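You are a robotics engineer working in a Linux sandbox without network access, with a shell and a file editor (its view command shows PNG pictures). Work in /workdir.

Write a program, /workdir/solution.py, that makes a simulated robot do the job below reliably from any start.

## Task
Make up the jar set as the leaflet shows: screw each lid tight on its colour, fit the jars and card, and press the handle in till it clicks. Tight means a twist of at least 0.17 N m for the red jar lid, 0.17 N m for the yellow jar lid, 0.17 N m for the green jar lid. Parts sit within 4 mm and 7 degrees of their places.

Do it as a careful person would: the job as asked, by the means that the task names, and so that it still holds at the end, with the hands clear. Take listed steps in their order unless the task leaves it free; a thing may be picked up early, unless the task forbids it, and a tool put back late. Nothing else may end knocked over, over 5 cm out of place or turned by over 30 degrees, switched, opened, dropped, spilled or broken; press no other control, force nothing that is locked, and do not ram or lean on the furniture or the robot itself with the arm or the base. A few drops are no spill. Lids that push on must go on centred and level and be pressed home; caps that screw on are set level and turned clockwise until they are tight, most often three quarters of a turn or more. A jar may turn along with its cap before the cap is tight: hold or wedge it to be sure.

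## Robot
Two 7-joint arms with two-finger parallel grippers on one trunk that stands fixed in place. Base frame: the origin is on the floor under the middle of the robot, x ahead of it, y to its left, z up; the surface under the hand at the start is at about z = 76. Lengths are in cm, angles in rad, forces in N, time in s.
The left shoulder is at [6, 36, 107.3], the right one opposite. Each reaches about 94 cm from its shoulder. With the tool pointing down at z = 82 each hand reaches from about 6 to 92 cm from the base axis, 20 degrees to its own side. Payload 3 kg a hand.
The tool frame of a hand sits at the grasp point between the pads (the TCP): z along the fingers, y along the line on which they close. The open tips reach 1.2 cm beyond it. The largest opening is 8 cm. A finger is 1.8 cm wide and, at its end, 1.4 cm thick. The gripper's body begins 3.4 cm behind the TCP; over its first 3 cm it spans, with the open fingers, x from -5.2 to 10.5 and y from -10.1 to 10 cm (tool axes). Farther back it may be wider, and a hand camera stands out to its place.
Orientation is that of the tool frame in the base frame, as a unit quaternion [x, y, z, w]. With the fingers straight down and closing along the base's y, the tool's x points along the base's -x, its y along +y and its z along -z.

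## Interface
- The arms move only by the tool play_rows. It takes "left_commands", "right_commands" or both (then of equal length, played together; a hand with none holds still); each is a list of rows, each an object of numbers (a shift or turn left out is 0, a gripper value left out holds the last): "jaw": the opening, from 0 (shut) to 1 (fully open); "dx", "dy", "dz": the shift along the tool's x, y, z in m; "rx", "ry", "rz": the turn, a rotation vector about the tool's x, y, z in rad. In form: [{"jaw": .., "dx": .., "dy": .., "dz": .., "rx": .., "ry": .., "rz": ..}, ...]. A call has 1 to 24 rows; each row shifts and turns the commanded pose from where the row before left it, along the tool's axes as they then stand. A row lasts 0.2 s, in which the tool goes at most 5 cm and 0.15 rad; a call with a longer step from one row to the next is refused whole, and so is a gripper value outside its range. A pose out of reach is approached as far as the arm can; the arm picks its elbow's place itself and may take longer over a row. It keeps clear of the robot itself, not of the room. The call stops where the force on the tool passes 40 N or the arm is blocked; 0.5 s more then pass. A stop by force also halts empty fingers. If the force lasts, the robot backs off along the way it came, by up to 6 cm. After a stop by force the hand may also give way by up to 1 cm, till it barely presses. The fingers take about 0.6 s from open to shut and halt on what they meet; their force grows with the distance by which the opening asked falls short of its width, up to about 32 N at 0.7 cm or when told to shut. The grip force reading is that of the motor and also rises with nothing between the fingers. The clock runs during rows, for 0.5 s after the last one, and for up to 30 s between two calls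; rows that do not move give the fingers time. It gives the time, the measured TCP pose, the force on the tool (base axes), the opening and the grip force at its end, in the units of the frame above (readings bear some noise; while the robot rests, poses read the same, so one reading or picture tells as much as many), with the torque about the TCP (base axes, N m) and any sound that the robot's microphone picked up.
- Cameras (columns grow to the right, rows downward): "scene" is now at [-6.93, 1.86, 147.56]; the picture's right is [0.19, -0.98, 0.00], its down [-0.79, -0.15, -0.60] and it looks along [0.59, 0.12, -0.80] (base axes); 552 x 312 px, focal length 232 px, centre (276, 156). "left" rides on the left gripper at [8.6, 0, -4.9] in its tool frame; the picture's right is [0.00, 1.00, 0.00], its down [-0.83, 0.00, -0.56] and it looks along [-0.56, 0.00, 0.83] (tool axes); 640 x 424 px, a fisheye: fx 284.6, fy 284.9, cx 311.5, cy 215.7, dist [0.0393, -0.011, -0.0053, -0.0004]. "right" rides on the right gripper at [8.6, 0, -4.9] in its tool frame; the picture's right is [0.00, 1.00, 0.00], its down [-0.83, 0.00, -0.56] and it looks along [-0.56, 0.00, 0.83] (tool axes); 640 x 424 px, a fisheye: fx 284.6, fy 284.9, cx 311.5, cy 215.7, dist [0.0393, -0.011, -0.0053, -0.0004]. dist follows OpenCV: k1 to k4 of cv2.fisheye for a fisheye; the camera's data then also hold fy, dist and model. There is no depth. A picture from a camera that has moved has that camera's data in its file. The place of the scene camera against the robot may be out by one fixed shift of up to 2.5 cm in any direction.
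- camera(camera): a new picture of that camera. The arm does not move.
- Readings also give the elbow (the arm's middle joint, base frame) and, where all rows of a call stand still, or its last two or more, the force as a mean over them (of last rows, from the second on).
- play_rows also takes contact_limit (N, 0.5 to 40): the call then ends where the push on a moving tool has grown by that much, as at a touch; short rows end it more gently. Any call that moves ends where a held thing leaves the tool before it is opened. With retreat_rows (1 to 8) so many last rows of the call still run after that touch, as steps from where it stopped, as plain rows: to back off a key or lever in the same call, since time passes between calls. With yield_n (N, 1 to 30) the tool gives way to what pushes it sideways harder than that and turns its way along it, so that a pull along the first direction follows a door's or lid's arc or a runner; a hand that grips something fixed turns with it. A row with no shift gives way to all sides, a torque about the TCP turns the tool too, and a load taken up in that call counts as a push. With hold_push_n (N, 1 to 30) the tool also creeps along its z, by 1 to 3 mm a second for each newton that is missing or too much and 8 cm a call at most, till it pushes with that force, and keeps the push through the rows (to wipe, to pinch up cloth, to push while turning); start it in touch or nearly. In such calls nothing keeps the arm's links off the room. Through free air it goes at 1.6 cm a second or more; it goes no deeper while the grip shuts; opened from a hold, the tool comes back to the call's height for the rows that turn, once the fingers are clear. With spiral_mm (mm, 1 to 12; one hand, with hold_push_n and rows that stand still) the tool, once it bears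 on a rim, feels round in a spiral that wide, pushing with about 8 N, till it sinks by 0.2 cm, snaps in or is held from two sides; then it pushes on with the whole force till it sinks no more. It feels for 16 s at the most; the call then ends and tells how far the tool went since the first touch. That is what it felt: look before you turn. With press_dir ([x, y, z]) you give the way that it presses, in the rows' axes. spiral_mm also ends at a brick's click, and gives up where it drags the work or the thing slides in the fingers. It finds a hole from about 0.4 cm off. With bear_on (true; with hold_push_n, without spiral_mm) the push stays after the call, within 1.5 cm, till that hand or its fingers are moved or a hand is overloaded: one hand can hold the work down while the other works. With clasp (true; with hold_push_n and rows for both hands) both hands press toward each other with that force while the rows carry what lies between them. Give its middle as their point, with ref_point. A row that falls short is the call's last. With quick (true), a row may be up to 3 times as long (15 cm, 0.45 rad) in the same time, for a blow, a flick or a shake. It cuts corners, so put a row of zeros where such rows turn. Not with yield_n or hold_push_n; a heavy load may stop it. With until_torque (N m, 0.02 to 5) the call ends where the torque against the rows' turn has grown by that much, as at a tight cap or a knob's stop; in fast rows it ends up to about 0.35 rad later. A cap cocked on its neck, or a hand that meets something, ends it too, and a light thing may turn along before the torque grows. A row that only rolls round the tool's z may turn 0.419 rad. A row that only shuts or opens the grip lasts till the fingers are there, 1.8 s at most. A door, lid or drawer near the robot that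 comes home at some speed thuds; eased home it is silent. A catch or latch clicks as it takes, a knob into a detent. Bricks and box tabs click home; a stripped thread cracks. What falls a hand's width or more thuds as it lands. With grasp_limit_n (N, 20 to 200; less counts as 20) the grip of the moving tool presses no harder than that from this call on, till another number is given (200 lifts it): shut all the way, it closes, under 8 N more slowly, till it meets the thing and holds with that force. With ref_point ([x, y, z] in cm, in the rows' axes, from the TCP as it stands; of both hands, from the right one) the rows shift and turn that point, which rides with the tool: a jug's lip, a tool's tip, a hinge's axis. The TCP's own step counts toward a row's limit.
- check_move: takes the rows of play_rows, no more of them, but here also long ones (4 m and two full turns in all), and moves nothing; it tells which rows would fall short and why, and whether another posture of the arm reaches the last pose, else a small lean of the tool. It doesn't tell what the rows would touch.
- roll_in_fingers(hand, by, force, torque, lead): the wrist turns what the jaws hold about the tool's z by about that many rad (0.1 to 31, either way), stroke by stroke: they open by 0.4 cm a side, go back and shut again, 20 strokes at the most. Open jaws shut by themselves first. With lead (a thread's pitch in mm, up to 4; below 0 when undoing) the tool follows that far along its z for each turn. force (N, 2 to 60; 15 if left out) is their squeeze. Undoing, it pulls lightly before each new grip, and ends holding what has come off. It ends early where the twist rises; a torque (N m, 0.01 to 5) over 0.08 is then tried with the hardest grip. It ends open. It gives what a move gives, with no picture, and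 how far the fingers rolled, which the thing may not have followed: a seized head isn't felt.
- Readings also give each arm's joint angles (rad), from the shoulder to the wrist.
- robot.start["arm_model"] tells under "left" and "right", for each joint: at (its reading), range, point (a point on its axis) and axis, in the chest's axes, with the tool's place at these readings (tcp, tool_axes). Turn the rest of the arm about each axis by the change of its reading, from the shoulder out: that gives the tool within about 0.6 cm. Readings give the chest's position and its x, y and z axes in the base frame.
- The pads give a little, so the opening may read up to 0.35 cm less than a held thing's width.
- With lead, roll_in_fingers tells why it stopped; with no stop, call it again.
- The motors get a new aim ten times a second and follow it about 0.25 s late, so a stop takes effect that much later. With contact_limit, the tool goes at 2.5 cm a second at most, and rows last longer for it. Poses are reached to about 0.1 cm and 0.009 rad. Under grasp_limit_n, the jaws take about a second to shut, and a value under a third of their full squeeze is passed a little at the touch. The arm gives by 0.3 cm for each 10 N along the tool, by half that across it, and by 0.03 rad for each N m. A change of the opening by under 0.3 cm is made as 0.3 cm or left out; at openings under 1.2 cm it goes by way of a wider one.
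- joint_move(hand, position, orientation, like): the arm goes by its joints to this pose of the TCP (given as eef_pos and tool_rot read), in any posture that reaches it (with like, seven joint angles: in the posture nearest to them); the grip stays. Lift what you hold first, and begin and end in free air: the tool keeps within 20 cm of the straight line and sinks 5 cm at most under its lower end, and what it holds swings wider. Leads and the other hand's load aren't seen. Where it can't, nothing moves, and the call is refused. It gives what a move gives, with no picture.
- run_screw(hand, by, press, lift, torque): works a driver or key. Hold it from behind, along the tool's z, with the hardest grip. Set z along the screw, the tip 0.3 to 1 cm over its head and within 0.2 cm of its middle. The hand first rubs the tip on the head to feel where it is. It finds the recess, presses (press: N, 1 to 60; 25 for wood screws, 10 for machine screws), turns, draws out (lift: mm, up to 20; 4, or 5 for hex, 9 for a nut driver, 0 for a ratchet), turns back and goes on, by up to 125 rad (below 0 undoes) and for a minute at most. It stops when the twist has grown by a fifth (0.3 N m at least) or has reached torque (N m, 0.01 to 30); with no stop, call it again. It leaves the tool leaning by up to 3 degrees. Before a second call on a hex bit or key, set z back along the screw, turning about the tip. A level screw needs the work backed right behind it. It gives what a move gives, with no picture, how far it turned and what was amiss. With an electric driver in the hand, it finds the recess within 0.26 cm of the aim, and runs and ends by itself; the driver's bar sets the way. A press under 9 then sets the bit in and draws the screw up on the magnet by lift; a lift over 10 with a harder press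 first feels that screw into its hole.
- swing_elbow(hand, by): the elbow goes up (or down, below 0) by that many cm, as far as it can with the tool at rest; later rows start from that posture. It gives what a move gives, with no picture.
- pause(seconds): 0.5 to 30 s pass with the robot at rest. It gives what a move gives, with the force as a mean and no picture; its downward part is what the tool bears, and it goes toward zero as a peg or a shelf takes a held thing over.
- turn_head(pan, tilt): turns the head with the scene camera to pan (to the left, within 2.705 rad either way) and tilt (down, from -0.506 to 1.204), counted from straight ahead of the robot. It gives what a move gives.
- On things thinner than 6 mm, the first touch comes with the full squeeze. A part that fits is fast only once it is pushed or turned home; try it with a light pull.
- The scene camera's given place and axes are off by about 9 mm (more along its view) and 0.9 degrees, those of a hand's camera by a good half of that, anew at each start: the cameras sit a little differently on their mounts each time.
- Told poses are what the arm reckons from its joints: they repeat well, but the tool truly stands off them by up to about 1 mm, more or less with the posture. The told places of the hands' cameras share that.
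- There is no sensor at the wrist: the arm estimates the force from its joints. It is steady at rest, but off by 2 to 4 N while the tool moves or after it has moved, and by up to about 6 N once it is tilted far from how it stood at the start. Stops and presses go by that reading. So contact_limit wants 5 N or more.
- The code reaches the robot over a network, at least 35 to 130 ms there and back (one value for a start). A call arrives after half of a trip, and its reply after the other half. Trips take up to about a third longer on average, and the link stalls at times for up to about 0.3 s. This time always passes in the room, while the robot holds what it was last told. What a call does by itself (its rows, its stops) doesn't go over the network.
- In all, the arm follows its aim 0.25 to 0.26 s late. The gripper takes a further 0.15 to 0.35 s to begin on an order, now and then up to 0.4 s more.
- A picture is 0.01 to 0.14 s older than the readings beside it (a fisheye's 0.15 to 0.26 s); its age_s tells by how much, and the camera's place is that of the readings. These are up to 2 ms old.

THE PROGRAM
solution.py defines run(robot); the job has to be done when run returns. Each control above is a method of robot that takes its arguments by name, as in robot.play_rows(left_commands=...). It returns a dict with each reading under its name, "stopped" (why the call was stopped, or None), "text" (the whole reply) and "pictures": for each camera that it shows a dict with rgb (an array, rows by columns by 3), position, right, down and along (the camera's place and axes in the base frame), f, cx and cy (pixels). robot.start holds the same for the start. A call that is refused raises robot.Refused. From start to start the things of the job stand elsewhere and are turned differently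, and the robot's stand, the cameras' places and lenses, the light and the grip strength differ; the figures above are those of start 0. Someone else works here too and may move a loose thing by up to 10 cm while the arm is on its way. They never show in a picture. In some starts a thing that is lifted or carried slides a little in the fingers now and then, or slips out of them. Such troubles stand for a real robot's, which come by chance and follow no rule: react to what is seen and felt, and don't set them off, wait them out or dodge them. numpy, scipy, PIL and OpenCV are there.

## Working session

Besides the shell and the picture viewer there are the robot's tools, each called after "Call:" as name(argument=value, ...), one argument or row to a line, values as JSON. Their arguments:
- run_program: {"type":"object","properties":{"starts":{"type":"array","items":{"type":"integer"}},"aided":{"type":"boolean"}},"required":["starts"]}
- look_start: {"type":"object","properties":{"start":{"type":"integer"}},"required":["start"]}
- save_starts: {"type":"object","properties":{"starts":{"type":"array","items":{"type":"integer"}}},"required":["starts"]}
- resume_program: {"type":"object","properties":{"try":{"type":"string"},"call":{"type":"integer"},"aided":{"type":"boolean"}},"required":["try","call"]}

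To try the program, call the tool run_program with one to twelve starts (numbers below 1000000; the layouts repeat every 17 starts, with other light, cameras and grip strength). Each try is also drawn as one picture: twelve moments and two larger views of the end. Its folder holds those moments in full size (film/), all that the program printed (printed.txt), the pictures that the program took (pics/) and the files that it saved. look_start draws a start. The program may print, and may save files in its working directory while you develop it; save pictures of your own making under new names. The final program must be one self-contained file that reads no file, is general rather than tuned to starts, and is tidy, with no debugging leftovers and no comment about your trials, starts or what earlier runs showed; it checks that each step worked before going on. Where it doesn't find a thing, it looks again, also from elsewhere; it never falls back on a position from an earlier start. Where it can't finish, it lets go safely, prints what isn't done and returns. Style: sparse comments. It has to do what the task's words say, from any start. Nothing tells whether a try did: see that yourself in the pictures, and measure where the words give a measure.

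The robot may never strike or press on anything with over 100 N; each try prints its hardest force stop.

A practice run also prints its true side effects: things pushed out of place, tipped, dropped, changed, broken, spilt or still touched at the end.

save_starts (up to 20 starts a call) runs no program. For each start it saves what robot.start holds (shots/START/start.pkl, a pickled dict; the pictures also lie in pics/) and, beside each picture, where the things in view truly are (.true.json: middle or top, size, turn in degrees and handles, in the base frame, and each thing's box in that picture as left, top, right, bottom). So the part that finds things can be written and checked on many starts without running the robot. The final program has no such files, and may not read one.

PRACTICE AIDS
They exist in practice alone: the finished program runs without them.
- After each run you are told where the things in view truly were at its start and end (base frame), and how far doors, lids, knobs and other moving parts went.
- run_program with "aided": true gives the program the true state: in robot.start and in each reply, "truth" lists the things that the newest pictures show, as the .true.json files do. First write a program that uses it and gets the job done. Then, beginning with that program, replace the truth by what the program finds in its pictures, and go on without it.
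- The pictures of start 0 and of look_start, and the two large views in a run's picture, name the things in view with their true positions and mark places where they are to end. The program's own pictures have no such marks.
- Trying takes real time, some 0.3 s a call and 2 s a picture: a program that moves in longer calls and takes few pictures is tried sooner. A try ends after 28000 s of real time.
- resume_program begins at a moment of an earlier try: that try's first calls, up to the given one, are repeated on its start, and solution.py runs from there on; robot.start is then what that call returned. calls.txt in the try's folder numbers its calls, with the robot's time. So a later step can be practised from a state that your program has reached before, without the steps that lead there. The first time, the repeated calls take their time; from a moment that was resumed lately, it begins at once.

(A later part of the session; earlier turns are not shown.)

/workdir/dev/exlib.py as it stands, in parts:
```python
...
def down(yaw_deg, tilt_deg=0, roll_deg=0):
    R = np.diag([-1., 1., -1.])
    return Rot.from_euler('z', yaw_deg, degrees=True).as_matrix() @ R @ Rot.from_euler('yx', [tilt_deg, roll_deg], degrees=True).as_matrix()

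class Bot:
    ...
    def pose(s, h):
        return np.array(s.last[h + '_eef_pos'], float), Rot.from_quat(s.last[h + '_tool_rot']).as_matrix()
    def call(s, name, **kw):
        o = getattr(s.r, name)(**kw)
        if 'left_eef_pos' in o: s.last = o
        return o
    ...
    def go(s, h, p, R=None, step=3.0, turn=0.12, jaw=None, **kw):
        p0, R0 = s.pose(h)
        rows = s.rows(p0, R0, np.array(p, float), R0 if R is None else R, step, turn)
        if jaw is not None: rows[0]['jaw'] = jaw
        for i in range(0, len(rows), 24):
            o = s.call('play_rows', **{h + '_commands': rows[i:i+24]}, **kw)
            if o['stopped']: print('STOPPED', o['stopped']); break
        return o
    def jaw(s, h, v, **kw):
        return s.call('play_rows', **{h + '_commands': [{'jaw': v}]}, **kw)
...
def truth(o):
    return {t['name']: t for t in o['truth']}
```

```bash
cd /workdir; cat runs/006_start0/printed.txt | cut -c1-200 | sed 's/stop None//; s/left //'
```

```text
 t 7.9 [52.35, 27.97, 81.94] [-0.591, 0.806, 0.0, 0.003] F [0.9, 0.2, 0.6] T [0.09, 0.16, 0.11] w 8.01 0.1 
grip t 9.8 [52.34, 27.97, 81.93] [-0.591, 0.806, 0.0, 0.003] F [1.1, 0.2, 0.3] T [0.1, 0.14, 0.11] w 5.07 31.7 
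 t 11.2 [52.25, 28.0, 86.93] [-0.591, 0.806, 0.0, 0.002] F [-1.1, 0.4, 0.0] T [-0.01, -0.24, -0.19] w 5.07 32.1 
   TRUE red sweet jar {'centre': [52.2, 28.0, 85.6], 'yaw': -107.0, 'tilt': 0, 'foot_top_z': [81.9, 89.2]}
 t 14.7 [54.36, 14.52, 86.04] [0.707, -0.707, 0.0, 0.0] F [0.0, -0.5, -0.8] T [0.12, 0.07, -0.01] w 5.07 31.5 
   TRUE red sweet jar {'centre': [54.3, 14.5, 84.6], 'yaw': -90.0, 'tilt': 0, 'foot_top_z': [81.0, 88.3]}
STOPPED stopped in row 11 (hand): the force on the tool changed by as much as was asked; the commanded pose now lies on the row's line, as far along as the tool got
ins t 17.7 [54.3, 14.49, 82.77] [0.707, -0.707, 0.001, -0.001] F [0.4, 0.1, 0.9] T [0.17, 0.05, -0.11] w 5.07 32.0 stop stopped in row 11 (left hand): the force on the tool changed by as much as 
   TRUE red sweet jar {'centre': [54.2, 14.5, 81.4], 'yaw': -90.0, 'tilt': 0, 'foot_top_z': [77.7, 85.0]}
   TRUE wooden jar carrier {'centre': [53.3, 7.9, 78.4], 'yaw': -90.0, 'tilt': 0, 'foot_top_z': [76.9, 79.9]}
   TRUE red sweet jar {'centre': [54.2, 14.5, 81.3], 'yaw': -90.0, 'tilt': 0, 'foot_top_z': [77.7, 85.0]}
   TRUE wooden jar carrier {'centre': [53.3, 7.9, 78.4], 'yaw': -90.0, 'tilt': 0, 'foot_top_z': [76.9, 79.9]}
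lid grip t 34.0 [52.0, -12.65, 78.64] [0.706, 0.708, 0.003, 0.002] F [0.9, 0.2, 5.0] T [0.08, -0.23, -0.1] w 4.92 32.1 
   TRUE red jar lid {'centre': [52.0, -12.5, 90.8], 'yaw': 90.0, 'tilt': 1, 'foot_top_z': [89.9, 91.7]}
   TRUE red jar lid {'centre': [54.2, 14.6, 86.6], 'yaw': 136.0, 'tilt': 1, 'foot_top_z': [85.7, 87.4]}
   TRUE red sweet jar {'centre': [54.2, 14.5, 81.3], 'yaw': -90.0, 'tilt': 0, 'foot_top_z': [77.7, 85.0]}
 t 41.3 [54.24, 14.64, 87.44] [0.383, 0.924, 0.0, 0.004] F [-0.5, -0.4, 1.9] T [0.21, 0.01, -0.23] w 4.92 31.7 
STOPPED stopped in row 8 (hand): the force on the tool changed by as much as was asked; the commanded pose now lies on the row's line, as far along as the tool got
lid on t 43.6 [54.32, 14.5, 85.93] [0.383, 0.924, 0.001, 0.0] F [-0.1, -0.9, 2.0] T [0.2, 0.07, 0.11] w 4.92 31.8 stop stopped in row 8 (left hand): the force on the tool changed by as much as wa
   TRUE red jar lid {'centre': [54.3, 14.5, 85.1], 'yaw': 136.0, 'tilt': 1, 'foot_top_z': [84.2, 85.9]}
   TRUE red sweet jar {'centre': [54.2, 14.5, 81.4], 'yaw': -89.0, 'tilt': 1, 'foot_top_z': [77.7, 85.1]}
turn t 46.1 [54.3, 14.53, 85.9] [0.499, 0.866, 0.003, 0.003] F [2.5, -0.6, 3.3] T [0.34, -0.17, -0.03] w 4.92 31.6 
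turn t 47.3 [54.34, 14.51, 85.89] [0.608, 0.794, 0.003, 0.001] F [-1.5, 1.6, 5.8] T [-0.06, -0.07, -0.11] w 4.92 32.2 
turn t 48.5 [54.33, 14.49, 85.87] [0.707, 0.708, 0.001, 0.001] F [-0.8, -0.6, 7.8] T [0.13, -0.27, -0.02] w 4.92 31.9 
turn t 49.6 [54.27, 14.48, 85.84] [0.792, 0.61, 0.003, 0.004] F [1.3, 0.8, 3.4] T [0.07, -0.15, -0.02] w 4.92 31.9 
turn t 50.9 [54.31, 14.48, 85.83] [0.866, 0.501, 0.001, 0.002] F [-0.2, -0.1, 5.1] T [0.09, -0.19, -0.11] w 4.92 32.2 
turn t 52.3 [54.3, 14.49, 85.81] [0.924, 0.383, 0.001, 0.004] F [1.0, -2.4, 4.0] T [0.11, -0.04, -0.12] w 4.92 32.2 
   TRUE red jar lid {'centre': [54.3, 14.5, 84.9], 'yaw': 46.0, 'tilt': 0, 'foot_top_z': [84.1, 85.8]}
   TRUE red sweet jar {'centre': [54.2, 14.5, 81.4], 'yaw': -95.0, 'tilt': 0, 'foot_top_z': [77.7, 85.0]}
   TRUE wooden jar carrier {'centre': [53.3, 7.9, 78.4], 'yaw': -90.0, 'tilt': 0, 'foot_top_z': [76.9, 79.9]}
regrip t 58.8 [54.27, 14.55, 85.73] [0.382, 0.924, -0.003, 0.003] F [-1.0, 0.1, 1.3] T [0.19, -0.14, -0.14] w 4.98 32.0 
turn t 60.0 [54.31, 14.48, 85.7] [0.499, 0.867, -0.003, 0.002] F [-0.2, -0.7, 3.9] T [0.08, -0.06, -0.24] w 4.98 32.0 
turn t 61.2 [54.31, 14.48, 85.68] [0.607, 0.794, -0.003, 0.002] F [0.2, -2.5, 4.8] T [0.18, 0.15, -0.08] w 4.98 32.1 
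turn t 62.4 [54.29, 14.48, 85.67] [0.708, 0.706, -0.003, 0.002] F [-1.1, -2.3, 5.0] T [0.2, -0.01, -0.14] w 4.98 32.0 
turn t 63.6 [54.29, 14.47, 85.65] [0.793, 0.61, -0.003, 0.001] F [-1.3, -1.4, 6.7] T [0.36, 0.06, -0.06] w 4.98 31.8 
turn t 64.8 [54.3, 14.47, 85.63] [0.865, 0.501, -0.003, 0.001] F [-1.9, 0.9, 6.4] T [0.1, 0.01, -0.14] w 4.98 32.5 
turn t 65.9 [54.29, 14.47, 85.61] [0.923, 0.385, -0.002, -0.001] F [-1.2, -0.1, 6.9] T [0.21, 0.03, 0.12] w 4.98 32.2 
   TRUE red jar lid {'centre': [54.3, 14.5, 84.8], 'yaw': -40.0, 'tilt': 0, 'foot_top_z': [84.0, 85.6]}
   TRUE red sweet jar {'centre': [54.3, 14.5, 81.3], 'yaw': -95.0, 'tilt': 0, 'foot_top_z': [77.7, 85.0]}
   TRUE wooden jar carrier {'centre': [53.3, 7.9, 78.4], 'yaw': -90.0, 'tilt': 0, 'foot_top_z': [76.9, 79.9]}
regrip t 72.7 [54.32, 14.54, 85.42] [0.385, 0.923, -0.004, 0.001] F [0.4, -0.1, 1.9] T [0.22, 0.1, 0.08] w 4.95 31.8 
turn t 73.9 [54.33, 14.52, 85.4] [0.502, 0.865, -0.003, 0.001] F [-0.8, -0.5, 4.0] T [0.16, 0.04, -0.16] w 4.95 32.0 
turn t 75.1 [54.33, 14.52, 85.39] [0.608, 0.794, -0.003, 0.001] F [-1.7, -1.3, 5.3] T [0.29, 0.0, 0.17] w 4.95 31.5 
turn t 76.3 [54.33, 14.52, 85.37] [0.708, 0.707, -0.002, 0.0] F [0.4, 0.7, 4.5] T [0.23, 0.26, 0.04] w 4.95 32.4 
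turn t 77.4 [54.29, 14.53, 85.37] [0.793, 0.609, 0.0, 0.0] F [0.9, -0.7, 5.8] T [0.26, 0.17, 0.07] w 4.95 31.8 
turn t 78.6 [54.3, 14.54, 85.35] [0.867, 0.498, 0.0, 0.0] F [-1.5, 0.5, 7.7] T [0.19, 0.24, -0.25] w 4.95 31.7 
turn t 79.8 [54.31, 14.56, 85.34] [0.924, 0.382, -0.002, 0.001] F [0.0, -0.9, 5.7] T [0.42, 0.27, -0.13] w 4.95 31.7 
   TRUE red jar lid {'centre': [54.3, 14.6, 84.8], 'yaw': -129.0, 'tilt': 0, 'foot_top_z': [83.9, 85.6]}
   TRUE red sweet jar {'centre': [54.3, 14.5, 81.4], 'yaw': -95.0, 'tilt': 0, 'foot_top_z': [77.7, 85.0]}
   TRUE wooden jar carrier {'centre': [53.3, 7.9, 78.4], 'yaw': -90.0, 'tilt': 0, 'foot_top_z': [76.9, 79.9]}
regrip t 86.6 [54.28, 14.57, 85.07] [0.383, 0.924, 0.0, 0.004] F [0.4, 0.4, 1.4] T [-0.02, 0.01, 0.04] w 5.01 31.8 
turn t 87.8 [54.28, 14.52, 85.06] [0.5, 0.866, 0.001, 0.002] F [-1.5, 1.4, 4.8] T [0.3, 0.09, 0.11] w 5.01 32.0 
turn t 88.9 [54.26, 14.52, 85.04] [0.607, 0.794, -0.001, 0.003] F [-1.8, 2.1, 7.3] T [-0.05, 0.23, -0.02] w 5.01 32.2 
turn t 90.1 [54.25, 14.51, 85.02] [0.707, 0.708, -0.001, 0.001] F [-1.5, -0.2, 4.5] T [0.17, -0.01, -0.07] w 5.01 32.0 
turn t 91.3 [54.22, 14.49, 85.02] [0.794, 0.608, 0.0, 0.001] F [0.1, 1.4, 7.1] T [0.26, 0.3, -0.25] w 5.01 32.3 
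turn t 92.5 [54.23, 14.51, 85.0] [0.866, 0.5, -0.001, 0.0] F [-2.7, 0.3, 6.9] T [0.25, 0.31, -0.16] w 5.01 31.8 
turn t 93.7 [54.26, 14.56, 84.97] [0.925, 0.38, -0.001, 0.0] F [0.0, 0.3, 2.8] T [0.24, 0.07, -0.12] w 5.01 32.5 
   TRUE red jar lid {'centre': [54.3, 14.7, 84.6], 'yaw': 142.0, 'tilt': 0, 'foot_top_z': [83.8, 85.4]}
   TRUE red sweet jar {'centre': [54.3, 14.7, 81.4], 'yaw': -95.0, 'tilt': 0, 'foot_top_z': [77.7, 85.0]}
   TRUE wooden jar carrier {'centre': [53.3, 8.1, 78.4], 'yaw': -90.0, 'tilt': 0, 'foot_top_z': [76.9, 79.9]}
regrip t 100.0 [54.31, 14.54, 84.86] [0.382, 0.924, -0.002, -0.001] F [0.1, 0.0, 0.9] T [0.24, -0.05, -0.1] w 5.01 31.8 
turn t 101.2 [54.32, 14.53, 84.83] [0.495, 0.869, -0.004, -0.001] F [0.8, 0.2, 5.1] T [0.26, 0.03, 0.11] w 5.01 32.6 
turn t 102.4 [54.33, 14.53, 84.81] [0.607, 0.795, -0.001, -0.003] F [-1.6, 0.6, 8.4] T [0.25, 0.07, 0.01] w 5.01 31.7 
turn t 103.6 [54.34, 14.53, 84.81] [0.705, 0.709, -0.001, -0.002] F [-0.4, -0.3, 6.7] T [0.33, 0.11, 0.01] w 5.01 32.0 
turn t 104.8 [54.33, 14.53, 84.79] [0.792, 0.611, -0.001, -0.002] F [-1.1, 1.3, 6.1] T [0.15, -0.03, 0.0] w 5.01 31.8 
turn t 106.0 [54.34, 14.53, 84.77] [0.865, 0.502, -0.001, -0.001] F [0.3, 1.2, 6.5] T [0.13, 0.24, -0.18] w 5.01 32.5 
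turn t 107.1 [54.29, 14.47, 84.76] [0.922, 0.387, -0.001, -0.002] F [1.4, -0.6, 3.9] T [0.17, 0.19, 0.14] w 5.01 32.3 
   TRUE red jar lid {'centre': [54.3, 14.5, 84.6], 'yaw': 52.0, 'tilt': 0, 'foot_top_z': [83.8, 85.4]}
   TRUE red sweet jar {'centre': [54.3, 14.5, 81.3], 'yaw': -110.0, 'tilt': 0, 'foot_top_z': [77.7, 85.0]}
   TRUE wooden jar carrier {'centre': [51.7, 8.3, 78.4], 'yaw': -105.0, 'tilt': 0, 'foot_top_z': [76.9, 79.9]}
regrip t 113.6 [54.33, 14.52, 84.74] [0.379, 0.925, -0.003, 0.003] F [4.3, -1.3, 2.4] T [0.08, 0.17, -0.1] w 5.01 31.6 
turn t 114.8 [54.29, 14.55, 84.73] [0.492, 0.871, 0.0, 0.003] F [-0.3, 1.5, 7.3] T [0.03, 0.1, 0.22] w 5.01 32.3 
turn t 116.0 [54.26, 14.56, 84.75] [0.605, 0.797, -0.001, 0.003] F [-0.7, 0.2, 7.1] T [0.27, -0.16, 0.23] w 5.01 31.6 
turn t 117.2 [54.22, 14.54, 84.75] [0.702, 0.712, -0.001, 0.003] F [0.8, -0.2, 3.9] T [0.24, 0.16, 0.19] w 5.01 31.6 
turn t 118.4 [54.27, 14.53, 84.74] [0.789, 0.614, -0.001, 0.002] F [0.0, 0.4, 7.8] T [0.3, -0.04, 0.25] w 5.01 31.9 
turn t 119.5 [54.27, 14.56, 84.74] [0.862, 0.507, -0.001, 0.002] F [0.3, -0.2, 5.4] T [0.21, 0.03, 0.24] w 5.01 31.8 
turn t 120.7 [54.29, 14.51, 84.74] [0.921, 0.389, -0.001, 0.001] F [1.1, 0.3, 7.2] T [0.2, -0.01, 0.06] w 5.01 31.8 
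   TRUE red jar lid {'centre': [54.3, 14.6, 84.6], 'yaw': -37.0, 'tilt': 0, 'foot_top_z': [83.8, 85.4]}
   TRUE red sweet jar {'centre': [54.3, 14.6, 81.3], 'yaw': 160.0, 'tilt': 0, 'foot_top_z': [77.7, 85.0]}
   TRUE wooden jar carrier {'centre': [48.1, 17.1, 78.4], 'yaw': 166.0, 'tilt': 0, 'foot_top_z': [76.9, 79.9]}
regrip t 127.6 [54.32, 14.54, 84.81] [0.387, 0.922, 0.0, 0.003] F [-1.6, -0.7, 6.7] T [0.18, 0.18, -0.16] w 4.98 32.1 
turn t 128.8 [54.35, 14.51, 84.81] [0.501, 0.866, 0.0, 0.003] F [-0.7, -0.1, 7.0] T [0.06, -0.18, 0.11] w 4.98 31.6 
turn t 130.0 [54.34, 14.55, 84.8] [0.608, 0.794, -0.001, 0.003] F [1.9, -0.3, 6.2] T [0.23, 0.14, 0.29] w 4.98 32.0 
turn t 131.2 [54.36, 14.51, 84.8] [0.707, 0.707, -0.001, 0.002] F [-1.5, 1.0, 7.6] T [0.06, -0.02, 0.29] w 4.98 31.6 
turn t 132.4 [54.33, 14.52, 84.8] [0.793, 0.609, -0.001, 0.002] F [0.2, 1.0, 5.5] T [-0.04, -0.01, 0.12] w 4.98 31.8 
turn t 133.6 [54.32, 14.56, 84.8] [0.867, 0.498, -0.001, 0.002] F [2.4, 0.1, 5.1] T [0.13, 0.25, 0.22] w 4.98 32.2 
turn t 134.8 [54.27, 14.57, 84.8] [0.925, 0.38, -0.002, 0.001] F [0.3, -1.7, 4.7] T [0.29, 0.21, 0.06] w 4.98 32.3 
   TRUE red jar lid {'centre': [54.3, 14.6, 84.6], 'yaw': -128.0, 'tilt': 0, 'foot_top_z': [83.8, 85.4]}
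   TRUE red sweet jar {'centre': [54.3, 14.6, 81.3], 'yaw': 73.0, 'tilt': 0, 'foot_top_z': [77.7, 85.0]}
   TRUE wooden jar carrier {'centre': [56.5, 20.9, 78.4], 'yaw': 79.0, 'tilt': 0, 'foot_top_z': [76.9, 79.9]}
regrip t 141.2 [54.32, 14.55, 84.81] [0.38, 0.925, 0.0, 0.001] F [1.1, 0.6, 2.9] T [0.11, 0.16, -0.03] w 5.01 32.1 
   TRUE red jar lid {'centre': [54.2, 14.6, 84.6], 'yaw': -127.0, 'tilt': 0, 'foot_top_z': [83.8, 85.4]}
   TRUE red sweet jar {'centre': [54.2, 14.6, 81.3], 'yaw': 74.0, 'tilt': 0, 'foot_top_z': [77.7, 85.0]}
   TRUE wooden jar carrier {'centre': [56.4, 20.9, 78.4], 'yaw': 79.0, 'tilt': 0, 'foot_top_z': [76.9, 79.9]}
```

```bash
cd /workdir; grep -n " 100.0 s\| 99\.\| 101\.2" runs/006_start0/calls.txt; cat > dev/ex4.py <<'EOF'
def run(robot):
    b = Bot(robot)
    def yaw(): R = b.pose('left')[1]; return math.degrees(math.atan2(-R[1,0], -R[0,0]))
    def tr():
        t = truth(b.call('camera', camera='left'))
        return [t[n]['yaw'] for n in ('red jar lid', 'red sweet jar', 'wooden jar carrier')], t['red jar lid']['centre'][2]
    b.call('play_rows', left_commands=[dict(rz=0.0873)] * 9, hold_push_n=10)
    for k in range(22):
        o = b.call('play_rows', left_commands=[dict(rz=0.0262)] * 2, hold_push_n=26)
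        print('%.1f' % yaw(), o['left_eef_pos'][2], o['left_contact_force'][2], o['left_ft_torque'][2], tr(), o['stopped'], [l for l in o['text'].split('\n') if 'ound' in l or 'crack' in l])
EOF
cat dev/exlib.py dev/ex4.py > solution.py
```

```text
77:77 100.0 s play_rows
78:78 101.2 s play_rows
```

Call:
resume_program(
  try="006_start0",
  call=77,
  aided=true,
)

```text
start 0: the program ran to its end; ended at 127 s after 45 calls; force stops 0; side effects: jar red is still touched; jar lid red is still touched; picture: runs/007_start0/film.png
truly, at the start (base frame, cm): wooden jar carrier middle [53.3, 7.9, 78.4], turned -90.0 degrees; red sweet jar middle [52.3, 28.0, 80.5], turned -107.0 degrees; yellow sweet jar middle [42.7, 1.1, 80.5], turned 119.0 degrees; green sweet jar middle [36.5, 39.6, 80.5], turned -97.0 degrees; whale card middle [59.8, -13.1, 79.7], turned -90.0 degrees; red jar lid middle [52.0, -12.6, 77.7], turned 91.0 degrees; yellow jar lid middle [41.6, 9.5, 77.7], turned 118.0 degrees; green jar lid middle [34.5, -5.5, 77.4], turned 179.0 degrees; carrying handle middle [51.3, -24.6, 83.8], turned 0.0 degrees; gift with a red bow middle [76.0, 35.7, 85.9], turned -89.0 degrees; handle holder middle [51.3, -24.6, 77.9], turned 0.0 degrees; slotted block middle [59.8, -13.1, 77.7], turned -90.0 degrees; beige work board middle [50.3, 7.9, 76.4], turned -90.0 degrees; leaflet middle [76.5, -0.9, 89.3], turned -89.0 degrees; maroon gift middle [76.1, 35.9, 79.2], turned -91.0 degrees
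truly, at the end (base frame, cm): wooden jar carrier middle [52.2, 8.0, 78.4], turned -101.0 degrees; red sweet jar middle [54.4, 14.4, 81.3], turned -106.0 degrees; yellow sweet jar middle [42.7, 1.1, 80.5], turned 119.0 degrees; green sweet jar middle [36.5, 39.6, 80.5], turned -97.0 degrees; whale card middle [59.8, -13.1, 79.7], turned -90.0 degrees; red jar lid middle [54.4, 14.4, 84.5], turned 33.0 degrees; yellow jar lid middle [41.6, 9.5, 77.7], turned 118.0 degrees; green jar lid middle [34.5, -5.5, 77.4], turned 178.0 degrees; carrying handle middle [51.3, -24.6, 83.8], turned 0.0 degrees; beige work board middle [50.3, 7.9, 76.4], turned -90.0 degrees; leaflet middle [76.5, -0.9, 89.3], turned -89.0 degrees; slotted block middle [59.8, -13.1, 77.7], turned -90.0 degrees; gift with a red bow middle [76.0, 35.7, 85.9], turned -89.0 degrees; maroon gift middle [76.1, 35.9, 79.2], turned -91.0 degrees; handle holder middle [51.3, -24.6, 77.9], turned 0.0 degrees
-92.8 84.78 26.9 0.03 ([94.0, -96.0, -90.0], 84.6) None []
-95.6 84.78 28.0 0.06 ([91.0, -96.0, -90.0], 84.6) None []
-98.9 84.77 27.1 -0.03 ([88.0, -96.0, -90.0], 84.6) None []
-101.7 84.77 25.4 0.03 ([85.0, -96.0, -90.0], 84.6) None []
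-104.8 84.76 24.3 0.05 ([82.0, -96.0, -90.0], 84.6) None []
-107.6 84.77 27.3 0.11 ([79.0, -96.0, -90.0], 84.6) None []
-110.8 84.76 27.4 0.03 ([76.0, -96.0, -90.0], 84.6) None []
-113.8 84.76 24.4 0.0 ([73.0, -96.0, -90.0], 84.6) None []
-116.7 84.75 26.3 0.06 ([70.0, -96.0, -90.0], 84.6) None []
-119.4 84.76 25.5 0.23 ([67.0, -96.0, -90.0], 84.5) None []
-121.3 84.76 25.0 0.72 ([66.0, -96.0, -91.0], 84.5) None []
-123.5 84.76 25.2 1.34 ([63.0, -97.0, -92.0], 84.6) None []
-127.2 84.79 30.0 0.68 ([60.0, -98.0, -93.0], 84.6) None []
-130.1 84.8 25.4 0.76 ([57.0, -99.0, -93.0], 84.5) None []
-133.3 84.8 25.6 0.65 ([54.0, -99.0, -93.0], 84.5) None []
-136.0 84.79 25.7 0.72 ([51.0, -99.0, -93.0], 84.5) None []
-138.8 84.76 25.0 0.74 ([48.0, -99.0, -94.0], 84.5) None []
-142.1 84.76 25.2 0.96 ([45.0, -100.0, -94.0], 84.5) None []
-144.8 84.76 26.9 0.94 ([42.0, -101.0, -95.0], 84.5) None []
-148.0 84.76 28.3 1.06 ([39.0, -102.0, -97.0], 84.5) None []
-151.0 84.78 22.9 0.73 ([36.0, -104.0, -99.0], 84.5) None []
-154.1 84.78 25.4 0.79 ([33.0, -106.0, -101.0], 84.5) None []
```

```bash
cd /workdir; cat >> dev/exlib.py <<'EOF'
def extra(o):
    return [l for l in o['text'].split('\n') if not l.startswith(('left_', 'right_', 'time_s', 'chest', 'head', 'left joints', 'right joints'))]
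EOF
cat > dev/ex4.py <<'EOF'
def run(robot):
    b = Bot(robot)
    def yaw(): R = b.pose('left')[1]; return math.degrees(math.atan2(-R[1,0], -R[0,0]))
    def tr():
        t = truth(b.call('camera', camera='left'))
        return [t[n]['yaw'] for n in ('red jar lid', 'red sweet jar', 'wooden jar carrier')], t['red jar lid']['centre'][2]
    b.call('play_rows', left_commands=[dict(rz=0.0873)] * 14, hold_push_n=26)
    for k in range(26):
        o = b.call('play_rows', left_commands=[dict(rz=0.01745 * (1 if k < 16 else 2))], hold_push_n=29)
        print('%.1f' % yaw(), o['left_contact_force'], o['left_ft_torque'][2], tr(), extra(o))
    b.jaw('left', 0.8); b.go('left', b.pose('left')[0] + [0, 0, 6]); print(tr())
    for lim in (0.2, 0.3, 0.4):
        for sp in (0.05, 0.15):
            n = 0
            for k in range(3):
                b.go('left', [54, 14, 92], down(-45 + 60 * k), turn=0.14)
                o = b.call('play_rows', left_commands=[dict(rz=sp)] * min(24, int(1.5 / sp)), until_torque=lim)
                n += bool(o['stopped'])
            print(lim, sp, 'false stops', n)
EOF
cat dev/exlib.py dev/ex4.py > solution.py
```

```text
(no output)
```

Call:
resume_program(
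  try="006_start0",
  call=77,
  aided=true,
)

```text
start 0: the program ran to its end; ended at 270 s after 92 calls; force stops 0; side effects: none; picture: runs/008_start0/film.png
truly, at the start (base frame, cm): wooden jar carrier middle [53.3, 7.9, 78.4], turned -90.0 degrees; red sweet jar middle [52.3, 28.0, 80.5], turned -107.0 degrees; yellow sweet jar middle [42.7, 1.1, 80.5], turned 119.0 degrees; green sweet jar middle [36.5, 39.6, 80.5], turned -97.0 degrees; whale card middle [59.8, -13.1, 79.7], turned -90.0 degrees; red jar lid middle [52.0, -12.6, 77.7], turned 91.0 degrees; yellow jar lid middle [41.6, 9.5, 77.7], turned 118.0 degrees; green jar lid middle [34.5, -5.5, 77.4], turned 179.0 degrees; carrying handle middle [51.3, -24.6, 83.8], turned 0.0 degrees; gift with a red bow middle [76.0, 35.7, 85.9], turned -89.0 degrees; handle holder middle [51.3, -24.6, 77.9], turned 0.0 degrees; slotted block middle [59.8, -13.1, 77.7], turned -90.0 degrees; beige work board middle [50.3, 7.9, 76.4], turned -90.0 degrees; leaflet middle [76.5, -0.9, 89.3], turned -89.0 degrees; maroon gift middle [76.1, 35.9, 79.2], turned -91.0 degrees
truly, at the end (base frame, cm): wooden jar carrier middle [52.4, 8.0, 78.4], turned -99.0 degrees; red sweet jar middle [54.4, 14.4, 81.3], turned -105.0 degrees; yellow sweet jar middle [42.7, 1.1, 80.5], turned 119.0 degrees; green sweet jar middle [36.5, 39.6, 80.5], turned -97.0 degrees; whale card middle [59.8, -13.1, 79.7], turned -90.0 degrees; red jar lid middle [54.4, 14.4, 84.5], turned 39.0 degrees; yellow jar lid middle [41.6, 9.5, 77.7], turned 118.0 degrees; green jar lid middle [34.5, -5.5, 77.4], turned 178.0 degrees; carrying handle middle [51.3, -24.6, 83.8], turned 0.0 degrees; beige work board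 middle [50.3, 7.9, 76.4], turned -90.0 degrees; leaflet middle [76.5, -0.9, 89.3], turned -89.0 degrees; slotted block middle [59.8, -13.1, 77.7], turned -90.0 degrees; gift with a red bow middle [76.0, 35.7, 85.9], turned -89.0 degrees; maroon gift middle [76.1, 35.9, 79.2], turned -91.0 degrees; handle holder middle [51.3, -24.6, 77.9], turned 0.0 degrees
-115.8 [-4.4, 5.3, 29.8] -0.18 ([71.0, -96.0, -90.0], 84.6) []
-116.7 [-5.6, 3.9, 29.7] -0.02 ([70.0, -96.0, -90.0], 84.6) []
-117.7 [-4.1, 4.2, 27.3] -0.2 ([69.0, -96.0, -90.0], 84.5) []
-118.6 [-4.7, 4.2, 29.8] 0.09 ([68.0, -96.0, -90.0], 84.5) []
-119.2 [-3.7, 3.2, 27.0] 0.35 ([68.0, -96.0, -90.0], 84.5) []
-120.1 [-4.8, 4.1, 29.9] 0.52 ([67.0, -96.0, -90.0], 84.5) []
-120.7 [-4.5, 3.2, 27.4] 0.6 ([66.0, -96.0, -90.0], 84.5) []
-121.2 [-2.6, 3.3, 29.2] 0.8 ([66.0, -96.0, -91.0], 84.5) []
-121.6 [-1.9, 0.4, 28.5] 1.16 ([65.0, -96.0, -91.0], 84.5) []
-122.4 [-2.1, 0.1, 28.6] 1.33 ([64.0, -96.0, -91.0], 84.5) []
-123.5 [-1.9, 1.0, 28.8] 1.28 ([63.0, -97.0, -92.0], 84.5) []
-124.3 [-0.6, 1.7, 28.7] 1.1 ([63.0, -98.0, -93.0], 84.6) []
-125.3 [-1.7, 1.2, 29.5] 1.25 ([62.0, -99.0, -93.0], 84.6) []
-126.1 [-4.7, 0.7, 29.4] 1.4 ([61.0, -100.0, -94.0], 84.5) []
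-128.3 [-2.3, 3.1, 28.2] 0.77 ([59.0, -100.0, -95.0], 84.6) []
-129.1 [-1.2, 0.1, 28.6] 0.88 ([58.0, -100.0, -95.0], 84.6) []
-131.1 [-1.5, -0.2, 30.7] 0.85 ([56.0, -101.0, -95.0], 84.5) []
-133.2 [-0.5, -0.5, 28.3] 0.71 ([54.0, -101.0, -95.0], 84.5) []
-135.2 [0.5, -1.4, 27.8] 0.82 ([52.0, -101.0, -95.0], 84.5) []
-136.9 [-2.3, -1.0, 27.8] 0.8 ([50.0, -101.0, -96.0], 84.5) []
-139.1 [-2.8, -2.1, 31.6] 1.11 ([48.0, -101.0, -96.0], 84.5) []
-140.7 [-2.8, -0.6, 28.4] 0.92 ([46.0, -102.0, -96.0], 84.5) []
-142.8 [-2.4, 0.7, 29.2] 0.9 ([45.0, -102.0, -97.0], 84.5) []
-144.9 [-7.7, 0.8, 28.8] 0.88 ([42.0, -103.0, -98.0], 84.5) []
-147.0 [-3.9, -1.0, 28.6] 0.98 ([40.0, -104.0, -99.0], 84.5) []
-148.7 [-3.7, -0.5, 28.3] 0.99 ([39.0, -105.0, -99.0], 84.5) []
([39.0, -105.0, -99.0], 84.5)
0.2 0.05 false stops 0
0.2 0.15 false stops 0
0.3 0.05 false stops 0
0.3 0.15 false stops 0
0.4 0.05 false stops 0
0.4 0.15 false stops 0
```

```bash
cd /workdir; cat > dev/ex4.py <<'EOF'
def run(robot):
    b = Bot(robot)
    def yaw(): R = b.pose('left')[1]; return math.degrees(math.atan2(-R[1,0], -R[0,0]))
    def tr():
        t = truth(b.call('camera', camera='left'))
        return [t[n]['yaw'] for n in ('red jar lid', 'red sweet jar', 'wooden jar carrier')]
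    b.call('play_rows', left_commands=[dict(rz=0.0873)] * 10, hold_push_n=10)
    for press, lim, sp in ((6, 0.2, 0.03), (14, 0.3, 0.06), (20, 0.5, 0.03)):
        o = b.call('play_rows', left_commands=[dict(rz=sp)] * 24, hold_push_n=press, until_torque=lim)
        print('TIGHT', press, lim, '%.1f' % yaw(), o['left_contact_force'], o['left_ft_torque'][2], tr(), extra(o))
        for k in range(13):
            o = b.call('play_rows', left_commands=[dict(rz=-0.01745 * (1 if k < 2 else 3 if k < 5 else 1))], hold_push_n=25)
            print('   %.1f' % yaw(), o['left_ft_torque'][2], tr(), extra(o), end='')
        print()
EOF
cat dev/exlib.py dev/ex4.py > solution.py
```

```text
(no output)
```

Call:
resume_program(
  try="006_start0",
  call=77,
  aided=true,
)

```text
start 0: the program ran to its end; ended at 148 s after 85 calls; force stops 0; side effects: jar lid red is still touched; picture: runs/009_start0/film.png
truly, at the start (base frame, cm): wooden jar carrier middle [53.3, 7.9, 78.4], turned -90.0 degrees; red sweet jar middle [52.3, 28.0, 80.5], turned -107.0 degrees; yellow sweet jar middle [42.7, 1.1, 80.5], turned 119.0 degrees; green sweet jar middle [36.5, 39.6, 80.5], turned -97.0 degrees; whale card middle [59.8, -13.1, 79.7], turned -90.0 degrees; red jar lid middle [52.0, -12.6, 77.7], turned 91.0 degrees; yellow jar lid middle [41.6, 9.5, 77.7], turned 118.0 degrees; green jar lid middle [34.5, -5.5, 77.4], turned 179.0 degrees; carrying handle middle [51.3, -24.6, 83.8], turned 0.0 degrees; gift with a red bow middle [76.0, 35.7, 85.9], turned -89.0 degrees; handle holder middle [51.3, -24.6, 77.9], turned 0.0 degrees; slotted block middle [59.8, -13.1, 77.7], turned -90.0 degrees; beige work board middle [50.3, 7.9, 76.4], turned -90.0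 degrees; leaflet middle [76.5, -0.9, 89.3], turned -89.0 degrees; maroon gift middle [76.1, 35.9, 79.2], turned -91.0 degrees
truly, at the end (base frame, cm): wooden jar carrier middle [53.4, 7.9, 78.4], turned -93.0 degrees; red sweet jar middle [54.7, 14.4, 81.3], turned -97.0 degrees; yellow sweet jar middle [42.7, 1.1, 80.5], turned 119.0 degrees; green sweet jar middle [36.5, 39.6, 80.5], turned -97.0 degrees; whale card middle [59.8, -13.1, 79.7], turned -90.0 degrees; red jar lid middle [54.7, 14.4, 84.6], turned 84.0 degrees; yellow jar lid middle [41.6, 9.5, 77.7], turned 118.0 degrees; green jar lid middle [34.5, -5.5, 77.4], turned 178.0 degrees; carrying handle middle [51.3, -24.6, 83.8], turned 0.0 degrees; beige work board middle [50.3, 7.9, 76.4], turned -90.0 degrees; leaflet middle [76.5, -0.9, 89.3], turned -89.0 degrees; slotted block middle [59.8, -13.1, 77.7], turned -90.0 degrees; gift with a red bow middle [76.0, 35.7, 85.9], turned -89.0 degrees; maroon gift middle [76.1, 35.9, 79.2], turned -91.0 degrees; handle holder middle [51.3, -24.6, 77.9], turned 0.0 degrees
TIGHT 6 0.2 -120.3 [0.6, 0.2, 1.0] -0.04 [67.0, -96.0, -91.0] ['stopped in row 16 (left hand): the torque grew by the amount asked; the commanded pose is now the measured one']
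   -119.3 -0.05 [68.0, -95.0, -91.0] []   -118.4 -0.11 [69.0, -95.0, -91.0] []   -115.3 -0.01 [72.0, -95.0, -91.0] []   -112.2 0.05 [75.0, -95.0, -91.0] []   -109.3 -0.22 [78.0, -95.0, -91.0] []   -108.3 -0.17 [79.0, -95.0, -91.0] []   -107.5 -0.27 [79.0, -95.0, -91.0] []   -106.4 -0.27 [80.0, -95.0, -91.0] []   -105.4 -0.18 [82.0, -95.0, -91.0] []   -104.3 -0.12 [83.0, -95.0, -91.0] []   -103.5 0.01 [83.0, -95.0, -91.0] []   -102.3 -0.13 [85.0, -95.0, -91.0] []   -101.2 -0.1 [86.0, -95.0, -91.0] []
TIGHT 14 0.3 -119.7 [-0.2, -0.5, 2.2] -0.25 [67.0, -95.0, -92.0] ['stopped in row 7 (left hand): the torque grew by the amount asked; the commanded pose is now the measured one']
   -118.8 -0.25 [68.0, -94.0, -92.0] []   -118.0 -0.03 [69.0, -93.0, -92.0] []   -115.0 -0.12 [72.0, -93.0, -92.0] []   -112.0 -0.15 [75.0, -93.0, -92.0] []   -109.1 -0.13 [78.0, -93.0, -92.0] []   -107.8 -0.11 [79.0, -93.0, -92.0] []   -107.0 -0.3 [80.0, -93.0, -92.0] []   -106.3 -0.3 [81.0, -93.0, -92.0] []   -105.1 -0.35 [82.0, -93.0, -92.0] []   -104.0 -0.19 [83.0, -93.0, -92.0] []   -103.1 -0.06 [84.0, -93.0, -92.0] []   -102.0 -0.05 [85.0, -93.0, -92.0] []   -101.1 -0.17 [86.0, -93.0, -92.0] []
TIGHT 20 0.5 -121.6 [-1.4, -1.1, 2.7] -0.03 [65.0, -98.0, -93.0] ['stopped in row 13 (left hand): the torque grew by the amount asked; the commanded pose is now the measured one']
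   -120.8 0.0 [66.0, -97.0, -93.0] []   -119.9 -0.15 [67.0, -97.0, -93.0] []   -116.8 -0.23 [70.0, -97.0, -93.0] []   -113.7 -0.17 [73.0, -97.0, -93.0] []   -110.7 -0.14 [76.0, -97.0, -93.0] []   -109.8 -0.11 [77.0, -97.0, -93.0] []   -109.0 -0.1 [78.0, -97.0, -93.0] []   -107.8 -0.15 [79.0, -97.0, -93.0] []   -106.8 -0.14 [80.0, -97.0, -93.0] []   -105.8 -0.25 [81.0, -97.0, -93.0] []   -105.0 0.0 [82.0, -97.0, -93.0] []   -103.8 -0.13 [83.0, -97.0, -93.0] []   -102.9 -0.28 [84.0, -97.0, -93.0] []
```

```bash
cd /workdir; grep " 43.6 s" runs/006_start0/calls.txt; cat > dev/ex4.py <<'EOF'
def run(robot):
    b = Bot(robot)
    def yaw(): R = b.pose('left')[1]; return math.degrees(math.atan2(-R[1,0], -R[0,0]))
    def tr():
        t = truth(b.call('camera', camera='left'))
        return [t[n]['yaw'] for n in ('red jar lid', 'red sweet jar', 'wooden jar carrier')], t['red jar lid']['centre'][2]
    done = False
    for k in range(12):
        o = b.call('play_rows', left_commands=[dict(rz=0.0655)] * 24, hold_push_n=14, until_torque=0.25)
        t = tr()
        print('%.1f' % yaw(), o['left_eef_pos'], o['left_contact_force'], o['left_ft_torque'][2], t, extra(o))
        if o['stopped']: break
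        b.jaw('left', 0.75)
        b.go('left', [54.3, 14.5, t[1] + 1.0], down(-45)); b.jaw('left', 0.0)
    b.jaw('left', 0.75)
    b.go('left', [54.3, 14.5, t[1] + 1.0], down(-45)); b.jaw('left', 0.0)
    for k in range(20):
        o = b.call('play_rows', left_commands=[dict(rz=0.01745 * 2)], hold_push_n=25)
        print('   %.1f' % yaw(), o['left_eef_pos'][2], o['left_ft_torque'][2], tr(), extra(o))
    for k in range(16):
        o = b.call('play_rows', left_commands=[dict(rz=-0.01745 * 2)], hold_push_n=25)
        print(' - %.1f' % yaw(), o['left_eef_pos'][2], o['left_ft_torque'][2], tr(), extra(o))
EOF
cat dev/exlib.py dev/ex4.py > solution.py
```

```text
34 43.6 s play_rows
```

Call:
resume_program(
  try="006_start0",
  call=34,
  aided=true,
)

```text
start 0: the program ran to its end; ended at 96 s after 82 calls; force stops 0; side effects: jar lid red is still touched; picture: runs/010_start0/film.png
truly, at the start (base frame, cm): wooden jar carrier middle [53.3, 7.9, 78.4], turned -90.0 degrees; red sweet jar middle [52.3, 28.0, 80.5], turned -107.0 degrees; yellow sweet jar middle [42.7, 1.1, 80.5], turned 119.0 degrees; green sweet jar middle [36.5, 39.6, 80.5], turned -97.0 degrees; whale card middle [59.8, -13.1, 79.7], turned -90.0 degrees; red jar lid middle [52.0, -12.6, 77.7], turned 91.0 degrees; yellow jar lid middle [41.6, 9.5, 77.7], turned 118.0 degrees; green jar lid middle [34.5, -5.5, 77.4], turned 179.0 degrees; carrying handle middle [51.3, -24.6, 83.8], turned 0.0 degrees; gift with a red bow middle [76.0, 35.7, 85.9], turned -89.0 degrees; handle holder middle [51.3, -24.6, 77.9], turned 0.0 degrees; slotted block middle [59.8, -13.1, 77.7], turned -90.0 degrees; beige work board middle [50.3, 7.9, 76.4], turned -90.0 degrees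; leaflet middle [76.5, -0.9, 89.3], turned -89.0 degrees; maroon gift middle [76.1, 35.9, 79.2], turned -91.0 degrees
truly, at the end (base frame, cm): wooden jar carrier middle [53.5, 7.8, 78.4], turned -90.0 degrees; red sweet jar middle [54.6, 14.3, 81.3], turned -91.0 degrees; yellow sweet jar middle [42.7, 1.1, 80.5], turned 119.0 degrees; green sweet jar middle [36.5, 39.6, 80.5], turned -97.0 degrees; whale card middle [59.8, -13.1, 79.7], turned -90.0 degrees; red jar lid middle [54.6, 14.3, 84.9], turned -1.0 degrees; yellow jar lid middle [41.6, 9.5, 77.7], turned 118.0 degrees; green jar lid middle [34.5, -5.5, 77.4], turned 178.0 degrees; carrying handle middle [51.3, -24.6, 83.8], turned 0.0 degrees; beige work board middle [50.3, 7.9, 76.4], turned -90.0 degrees; leaflet middle [76.5, -0.9, 89.3], turned -89.0 degrees; slotted block middle [59.8, -13.1, 77.7], turned -90.0 degrees; gift with a red bow middle [76.0, 35.7, 85.9], turned -89.0 degrees; maroon gift middle [76.1, 35.9, 79.2], turned -91.0 degrees; handle holder middle [51.3, -24.6, 77.9], turned 0.0 degrees
-134.8 [54.41, 14.51, 85.79] [-0.5, -0.6, 13.5] -0.16 ([46.0, -92.0, -90.0], 84.9) []
-85.8 [54.32, 14.55, 85.4] [0.0, 0.8, 2.3] 0.0 ([8.0, -90.0, -90.0], 84.9) ['stopped in row 12 (left hand): the torque grew by the amount asked; the commanded pose is now the measured one']
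   -46.9 85.82 -0.26 ([6.0, -90.0, -90.0], 84.9) []
   -49.0 85.8 0.14 ([3.0, -91.0, -90.0], 84.9) []
   -51.1 85.77 0.01 ([1.0, -91.0, -90.0], 84.9) []
   -53.2 85.76 -0.02 ([-1.0, -91.0, -90.0], 84.9) []
   -54.9 85.76 -0.11 ([-3.0, -91.0, -90.0], 84.9) []
   -57.1 85.76 0.07 ([-5.0, -91.0, -90.0], 84.9) []
   -59.1 85.78 -0.03 ([-7.0, -91.0, -90.0], 84.9) []
   -60.8 85.78 -0.21 ([-8.0, -91.0, -90.0], 84.9) []
   -62.7 85.78 0.02 ([-10.0, -91.0, -90.0], 84.9) []
   -65.0 85.77 -0.03 ([-12.0, -91.0, -90.0], 84.9) []
   -66.7 85.77 -0.17 ([-14.0, -91.0, -90.0], 84.8) []
   -68.7 85.77 -0.14 ([-16.0, -91.0, -90.0], 84.8) []
   -71.0 85.76 -0.23 ([-19.0, -91.0, -90.0], 84.8) []
   -72.9 85.75 0.0 ([-20.0, -91.0, -90.0], 84.8) []
   -74.8 85.75 -0.01 ([-22.0, -91.0, -90.0], 84.8) []
   -77.1 85.75 -0.04 ([-25.0, -91.0, -90.0], 84.8) []
   -78.9 85.74 0.08 ([-26.0, -91.0, -90.0], 84.8) []
   -80.8 85.74 -0.09 ([-28.0, -91.0, -90.0], 84.8) []
   -83.1 85.74 -0.06 ([-31.0, -91.0, -90.0], 84.8) []
   -85.1 85.73 -0.11 ([-33.0, -91.0, -90.0], 84.8) []
 - -83.2 85.74 -0.2 ([-31.0, -91.0, -90.0], 84.8) []
 - -81.0 85.74 -0.16 ([-29.0, -91.0, -90.0], 84.8) []
 - -79.5 85.74 -0.14 ([-27.0, -91.0, -90.0], 84.8) []
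 - -77.2 85.74 -0.19 ([-25.0, -91.0, -90.0], 84.8) []
 - -75.3 85.74 -0.22 ([-23.0, -91.0, -90.0], 84.8) []
 - -73.4 85.75 -0.08 ([-21.0, -91.0, -90.0], 84.8) []
 - -71.2 85.74 -0.11 ([-19.0, -91.0, -90.0], 84.8) []
 - -69.3 85.75 -0.07 ([-17.0, -91.0, -90.0], 84.8) []
 - -67.2 85.75 -0.27 ([-15.0, -91.0, -90.0], 84.9) []
 - -65.3 85.77 -0.08 ([-13.0, -91.0, -90.0], 84.9) []
 - -63.3 85.77 -0.23 ([-11.0, -91.0, -90.0], 84.9) []
 - -61.4 85.78 -0.16 ([-9.0, -91.0, -90.0], 84.9) []
 - -59.3 85.78 -0.21 ([-7.0, -91.0, -90.0], 84.9) []
 - -57.2 85.78 -0.25 ([-5.0, -91.0, -90.0], 84.9) []
 - -55.0 85.78 -0.04 ([-3.0, -91.0, -90.0], 84.9) []
 - -53.0 85.79 -0.04 ([-1.0, -91.0, -90.0], 84.9) []
```

```bash
cd /workdir; cat > dev/ex4.py <<'EOF'
def run(robot):
    b = Bot(robot)
    def yaw(): R = b.pose('left')[1]; return math.degrees(math.atan2(-R[1,0], -R[0,0]))
    def tr():
        t = truth(b.call('camera', camera='left'))
        return [int(t[n]['yaw']) for n in ('red jar lid', 'red sweet jar', 'wooden jar carrier')], t['red jar lid']['centre'][2]
    done = False
    for k in range(9):
        for j in range(9):
            o = b.call('play_rows', left_commands=[dict(rz=0.0582)] * 3, hold_push_n=22)
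            print('%.2f/%.2f' % (o['left_eef_pos'][2], o['left_ft_torque'][2]), *extra(o), end=' ')
            if o['left_ft_torque'][2] > 0.5: done = True; break
        t = tr(); print('%.1f' % yaw(), t)
        if done or abs(t[0][2] + 90) > 4: break
        b.jaw('left', 0.75)
        b.go('left', [54.3, 14.5, t[1] + 1.0], down(-45)); b.jaw('left', 0.0)
    b.jaw('left', 0.75)
    b.go('left', [54.3, 14.5, t[1] + 1.0], down(-75)); b.jaw('left', 0.0)
    for k in range(8):
        o = b.call('play_rows', left_commands=[dict(rz=0.01745 * 1.5)], hold_push_n=28)
        print('   %.1f' % yaw(), o['left_eef_pos'][2], o['left_ft_torque'][2], tr(), extra(o))
    for k in range(16):
        o = b.call('play_rows', left_commands=[dict(rz=-0.01745 * 2)], hold_push_n=25)
        print(' - %.1f' % yaw(), o['left_eef_pos'][2], o['left_ft_torque'][2], tr(), extra(o))
EOF
cat dev/exlib.py dev/ex4.py > solution.py
```

```text
(no output)
```

Call:
resume_program(
  try="006_start0",
  call=34,
  aided=true,
)

```text
start 0: the program ran to its end; ended at 133 s after 99 calls; force stops 0; side effects: jar red is still touched; jar lid red is still touched; picture: runs/011_start0/film.png
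truly, at the start (base frame, cm): wooden jar carrier middle [53.3, 7.9, 78.4], turned -90.0 degrees; red sweet jar middle [52.3, 28.0, 80.5], turned -107.0 degrees; yellow sweet jar middle [42.7, 1.1, 80.5], turned 119.0 degrees; green sweet jar middle [36.5, 39.6, 80.5], turned -97.0 degrees; whale card middle [59.8, -13.1, 79.7], turned -90.0 degrees; red jar lid middle [52.0, -12.6, 77.7], turned 91.0 degrees; yellow jar lid middle [41.6, 9.5, 77.7], turned 118.0 degrees; green jar lid middle [34.5, -5.5, 77.4], turned 179.0 degrees; carrying handle middle [51.3, -24.6, 83.8], turned 0.0 degrees; gift with a red bow middle [76.0, 35.7, 85.9], turned -89.0 degrees; handle holder middle [51.3, -24.6, 77.9], turned 0.0 degrees; slotted block middle [59.8, -13.1, 77.7], turned -90.0 degrees; beige work board middle [50.3, 7.9, 76.4], turned -90.0 degrees; leaflet middle [76.5, -0.9, 89.3], turned -89.0 degrees; maroon gift middle [76.1, 35.9, 79.2], turned -91.0 degrees
truly, at the end (base frame, cm): wooden jar carrier middle [53.4, 7.5, 78.4], turned -90.0 degrees; red sweet jar middle [54.4, 14.1, 81.3], turned -85.0 degrees; yellow sweet jar middle [42.7, 1.1, 80.5], turned 119.0 degrees; green sweet jar middle [36.5, 39.6, 80.5], turned -97.0 degrees; whale card middle [59.8, -13.2, 79.7], turned -90.0 degrees; red jar lid middle [54.4, 14.1, 84.8], turned -105.0 degrees; yellow jar lid middle [41.6, 9.5, 77.7], turned 118.0 degrees; green jar lid middle [34.5, -5.5, 77.4], turned 178.0 degrees; carrying handle middle [51.3, -24.6, 83.8], turned 0.0 degrees; beige work board middle [50.3, 7.9, 76.4], turned -90.0 degrees; leaflet middle [76.5, -0.9, 89.3], turned -89.0 degrees; slotted block middle [59.8, -13.2, 77.7], turned -90.0 degrees; gift with a red bow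 middle [76.0, 35.7, 85.9], turned -89.0 degrees; maroon gift middle [76.1, 35.9, 79.2], turned -91.0 degrees; handle holder middle [51.3, -24.6, 77.9], turned 0.0 degrees
85.91/0.14 85.88/0.04 85.87/-0.15 85.83/0.03 85.82/0.05 85.81/-0.09 85.79/0.01 85.78/-0.15 85.79/0.06 -134.6 ([46, -91, -90], 84.9)
85.02/-0.02 85.00/-0.09 84.99/-0.17 84.98/0.14 84.95/-0.01 84.94/-0.06 84.93/-0.06 84.91/0.01 84.90/0.11 -134.7 ([-42, -91, -90], 84.8)
84.83/-0.11 84.83/0.06 84.82/-0.06 84.81/-0.07 84.79/-0.01 84.78/-0.13 84.78/0.05 84.80/0.46 84.78/0.34 -133.8 ([-130, -100, -94], 84.7)
84.84/-0.08 84.79/0.01 84.82/0.02 84.81/-0.05 84.79/-0.17 84.78/-0.03 84.76/-0.19 84.74/0.62 -124.8 ([-125, -102, -96], 84.7)
   -77.8 84.76 -0.01 ([-124, -100, -95], 84.7) []
   -79.4 84.75 -0.11 ([-125, -100, -95], 84.7) []
   -80.8 84.74 -0.24 ([-127, -100, -95], 84.7) []
   -82.1 84.74 -0.16 ([-128, -100, -95], 84.7) []
   -84.0 84.73 0.14 ([-130, -100, -95], 84.7) []
   -85.4 84.73 0.23 ([-131, -100, -95], 84.7) []
   -87.1 84.76 -0.18 ([-133, -100, -95], 84.7) []
   -88.2 84.75 -0.16 ([-134, -100, -95], 84.7) []
 - -86.6 84.75 -0.15 ([-133, -100, -95], 84.7) []
 - -84.8 84.75 -0.17 ([-131, -100, -95], 84.7) []
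 - -82.7 84.75 -0.2 ([-129, -100, -95], 84.7) []
 - -80.6 84.76 -0.11 ([-127, -100, -95], 84.7) []
 - -78.5 84.76 -0.23 ([-125, -100, -95], 84.7) []
 - -76.8 84.72 -0.22 ([-123, -98, -95], 84.7) []
 - -75.0 84.72 -0.15 ([-121, -97, -95], 84.7) []
 - -73.2 84.72 -0.31 ([-119, -96, -95], 84.7) []
 - -71.0 84.72 -0.31 ([-117, -94, -95], 84.7) []
 - -69.4 84.71 -0.48 ([-116, -93, -95], 84.7) []
 - -67.3 84.71 -0.48 ([-113, -91, -95], 84.7) []
 - -65.8 84.71 -0.57 ([-112, -90, -95], 84.7) []
 - -64.1 84.74 -0.83 ([-110, -89, -94], 84.7) []
 - -61.8 84.73 -0.67 ([-108, -87, -93], 84.7) []
 - -60.1 84.73 -0.78 ([-106, -86, -92], 84.8) []
 - -58.2 84.74 -1.1 ([-105, -85, -90], 84.8) []
```

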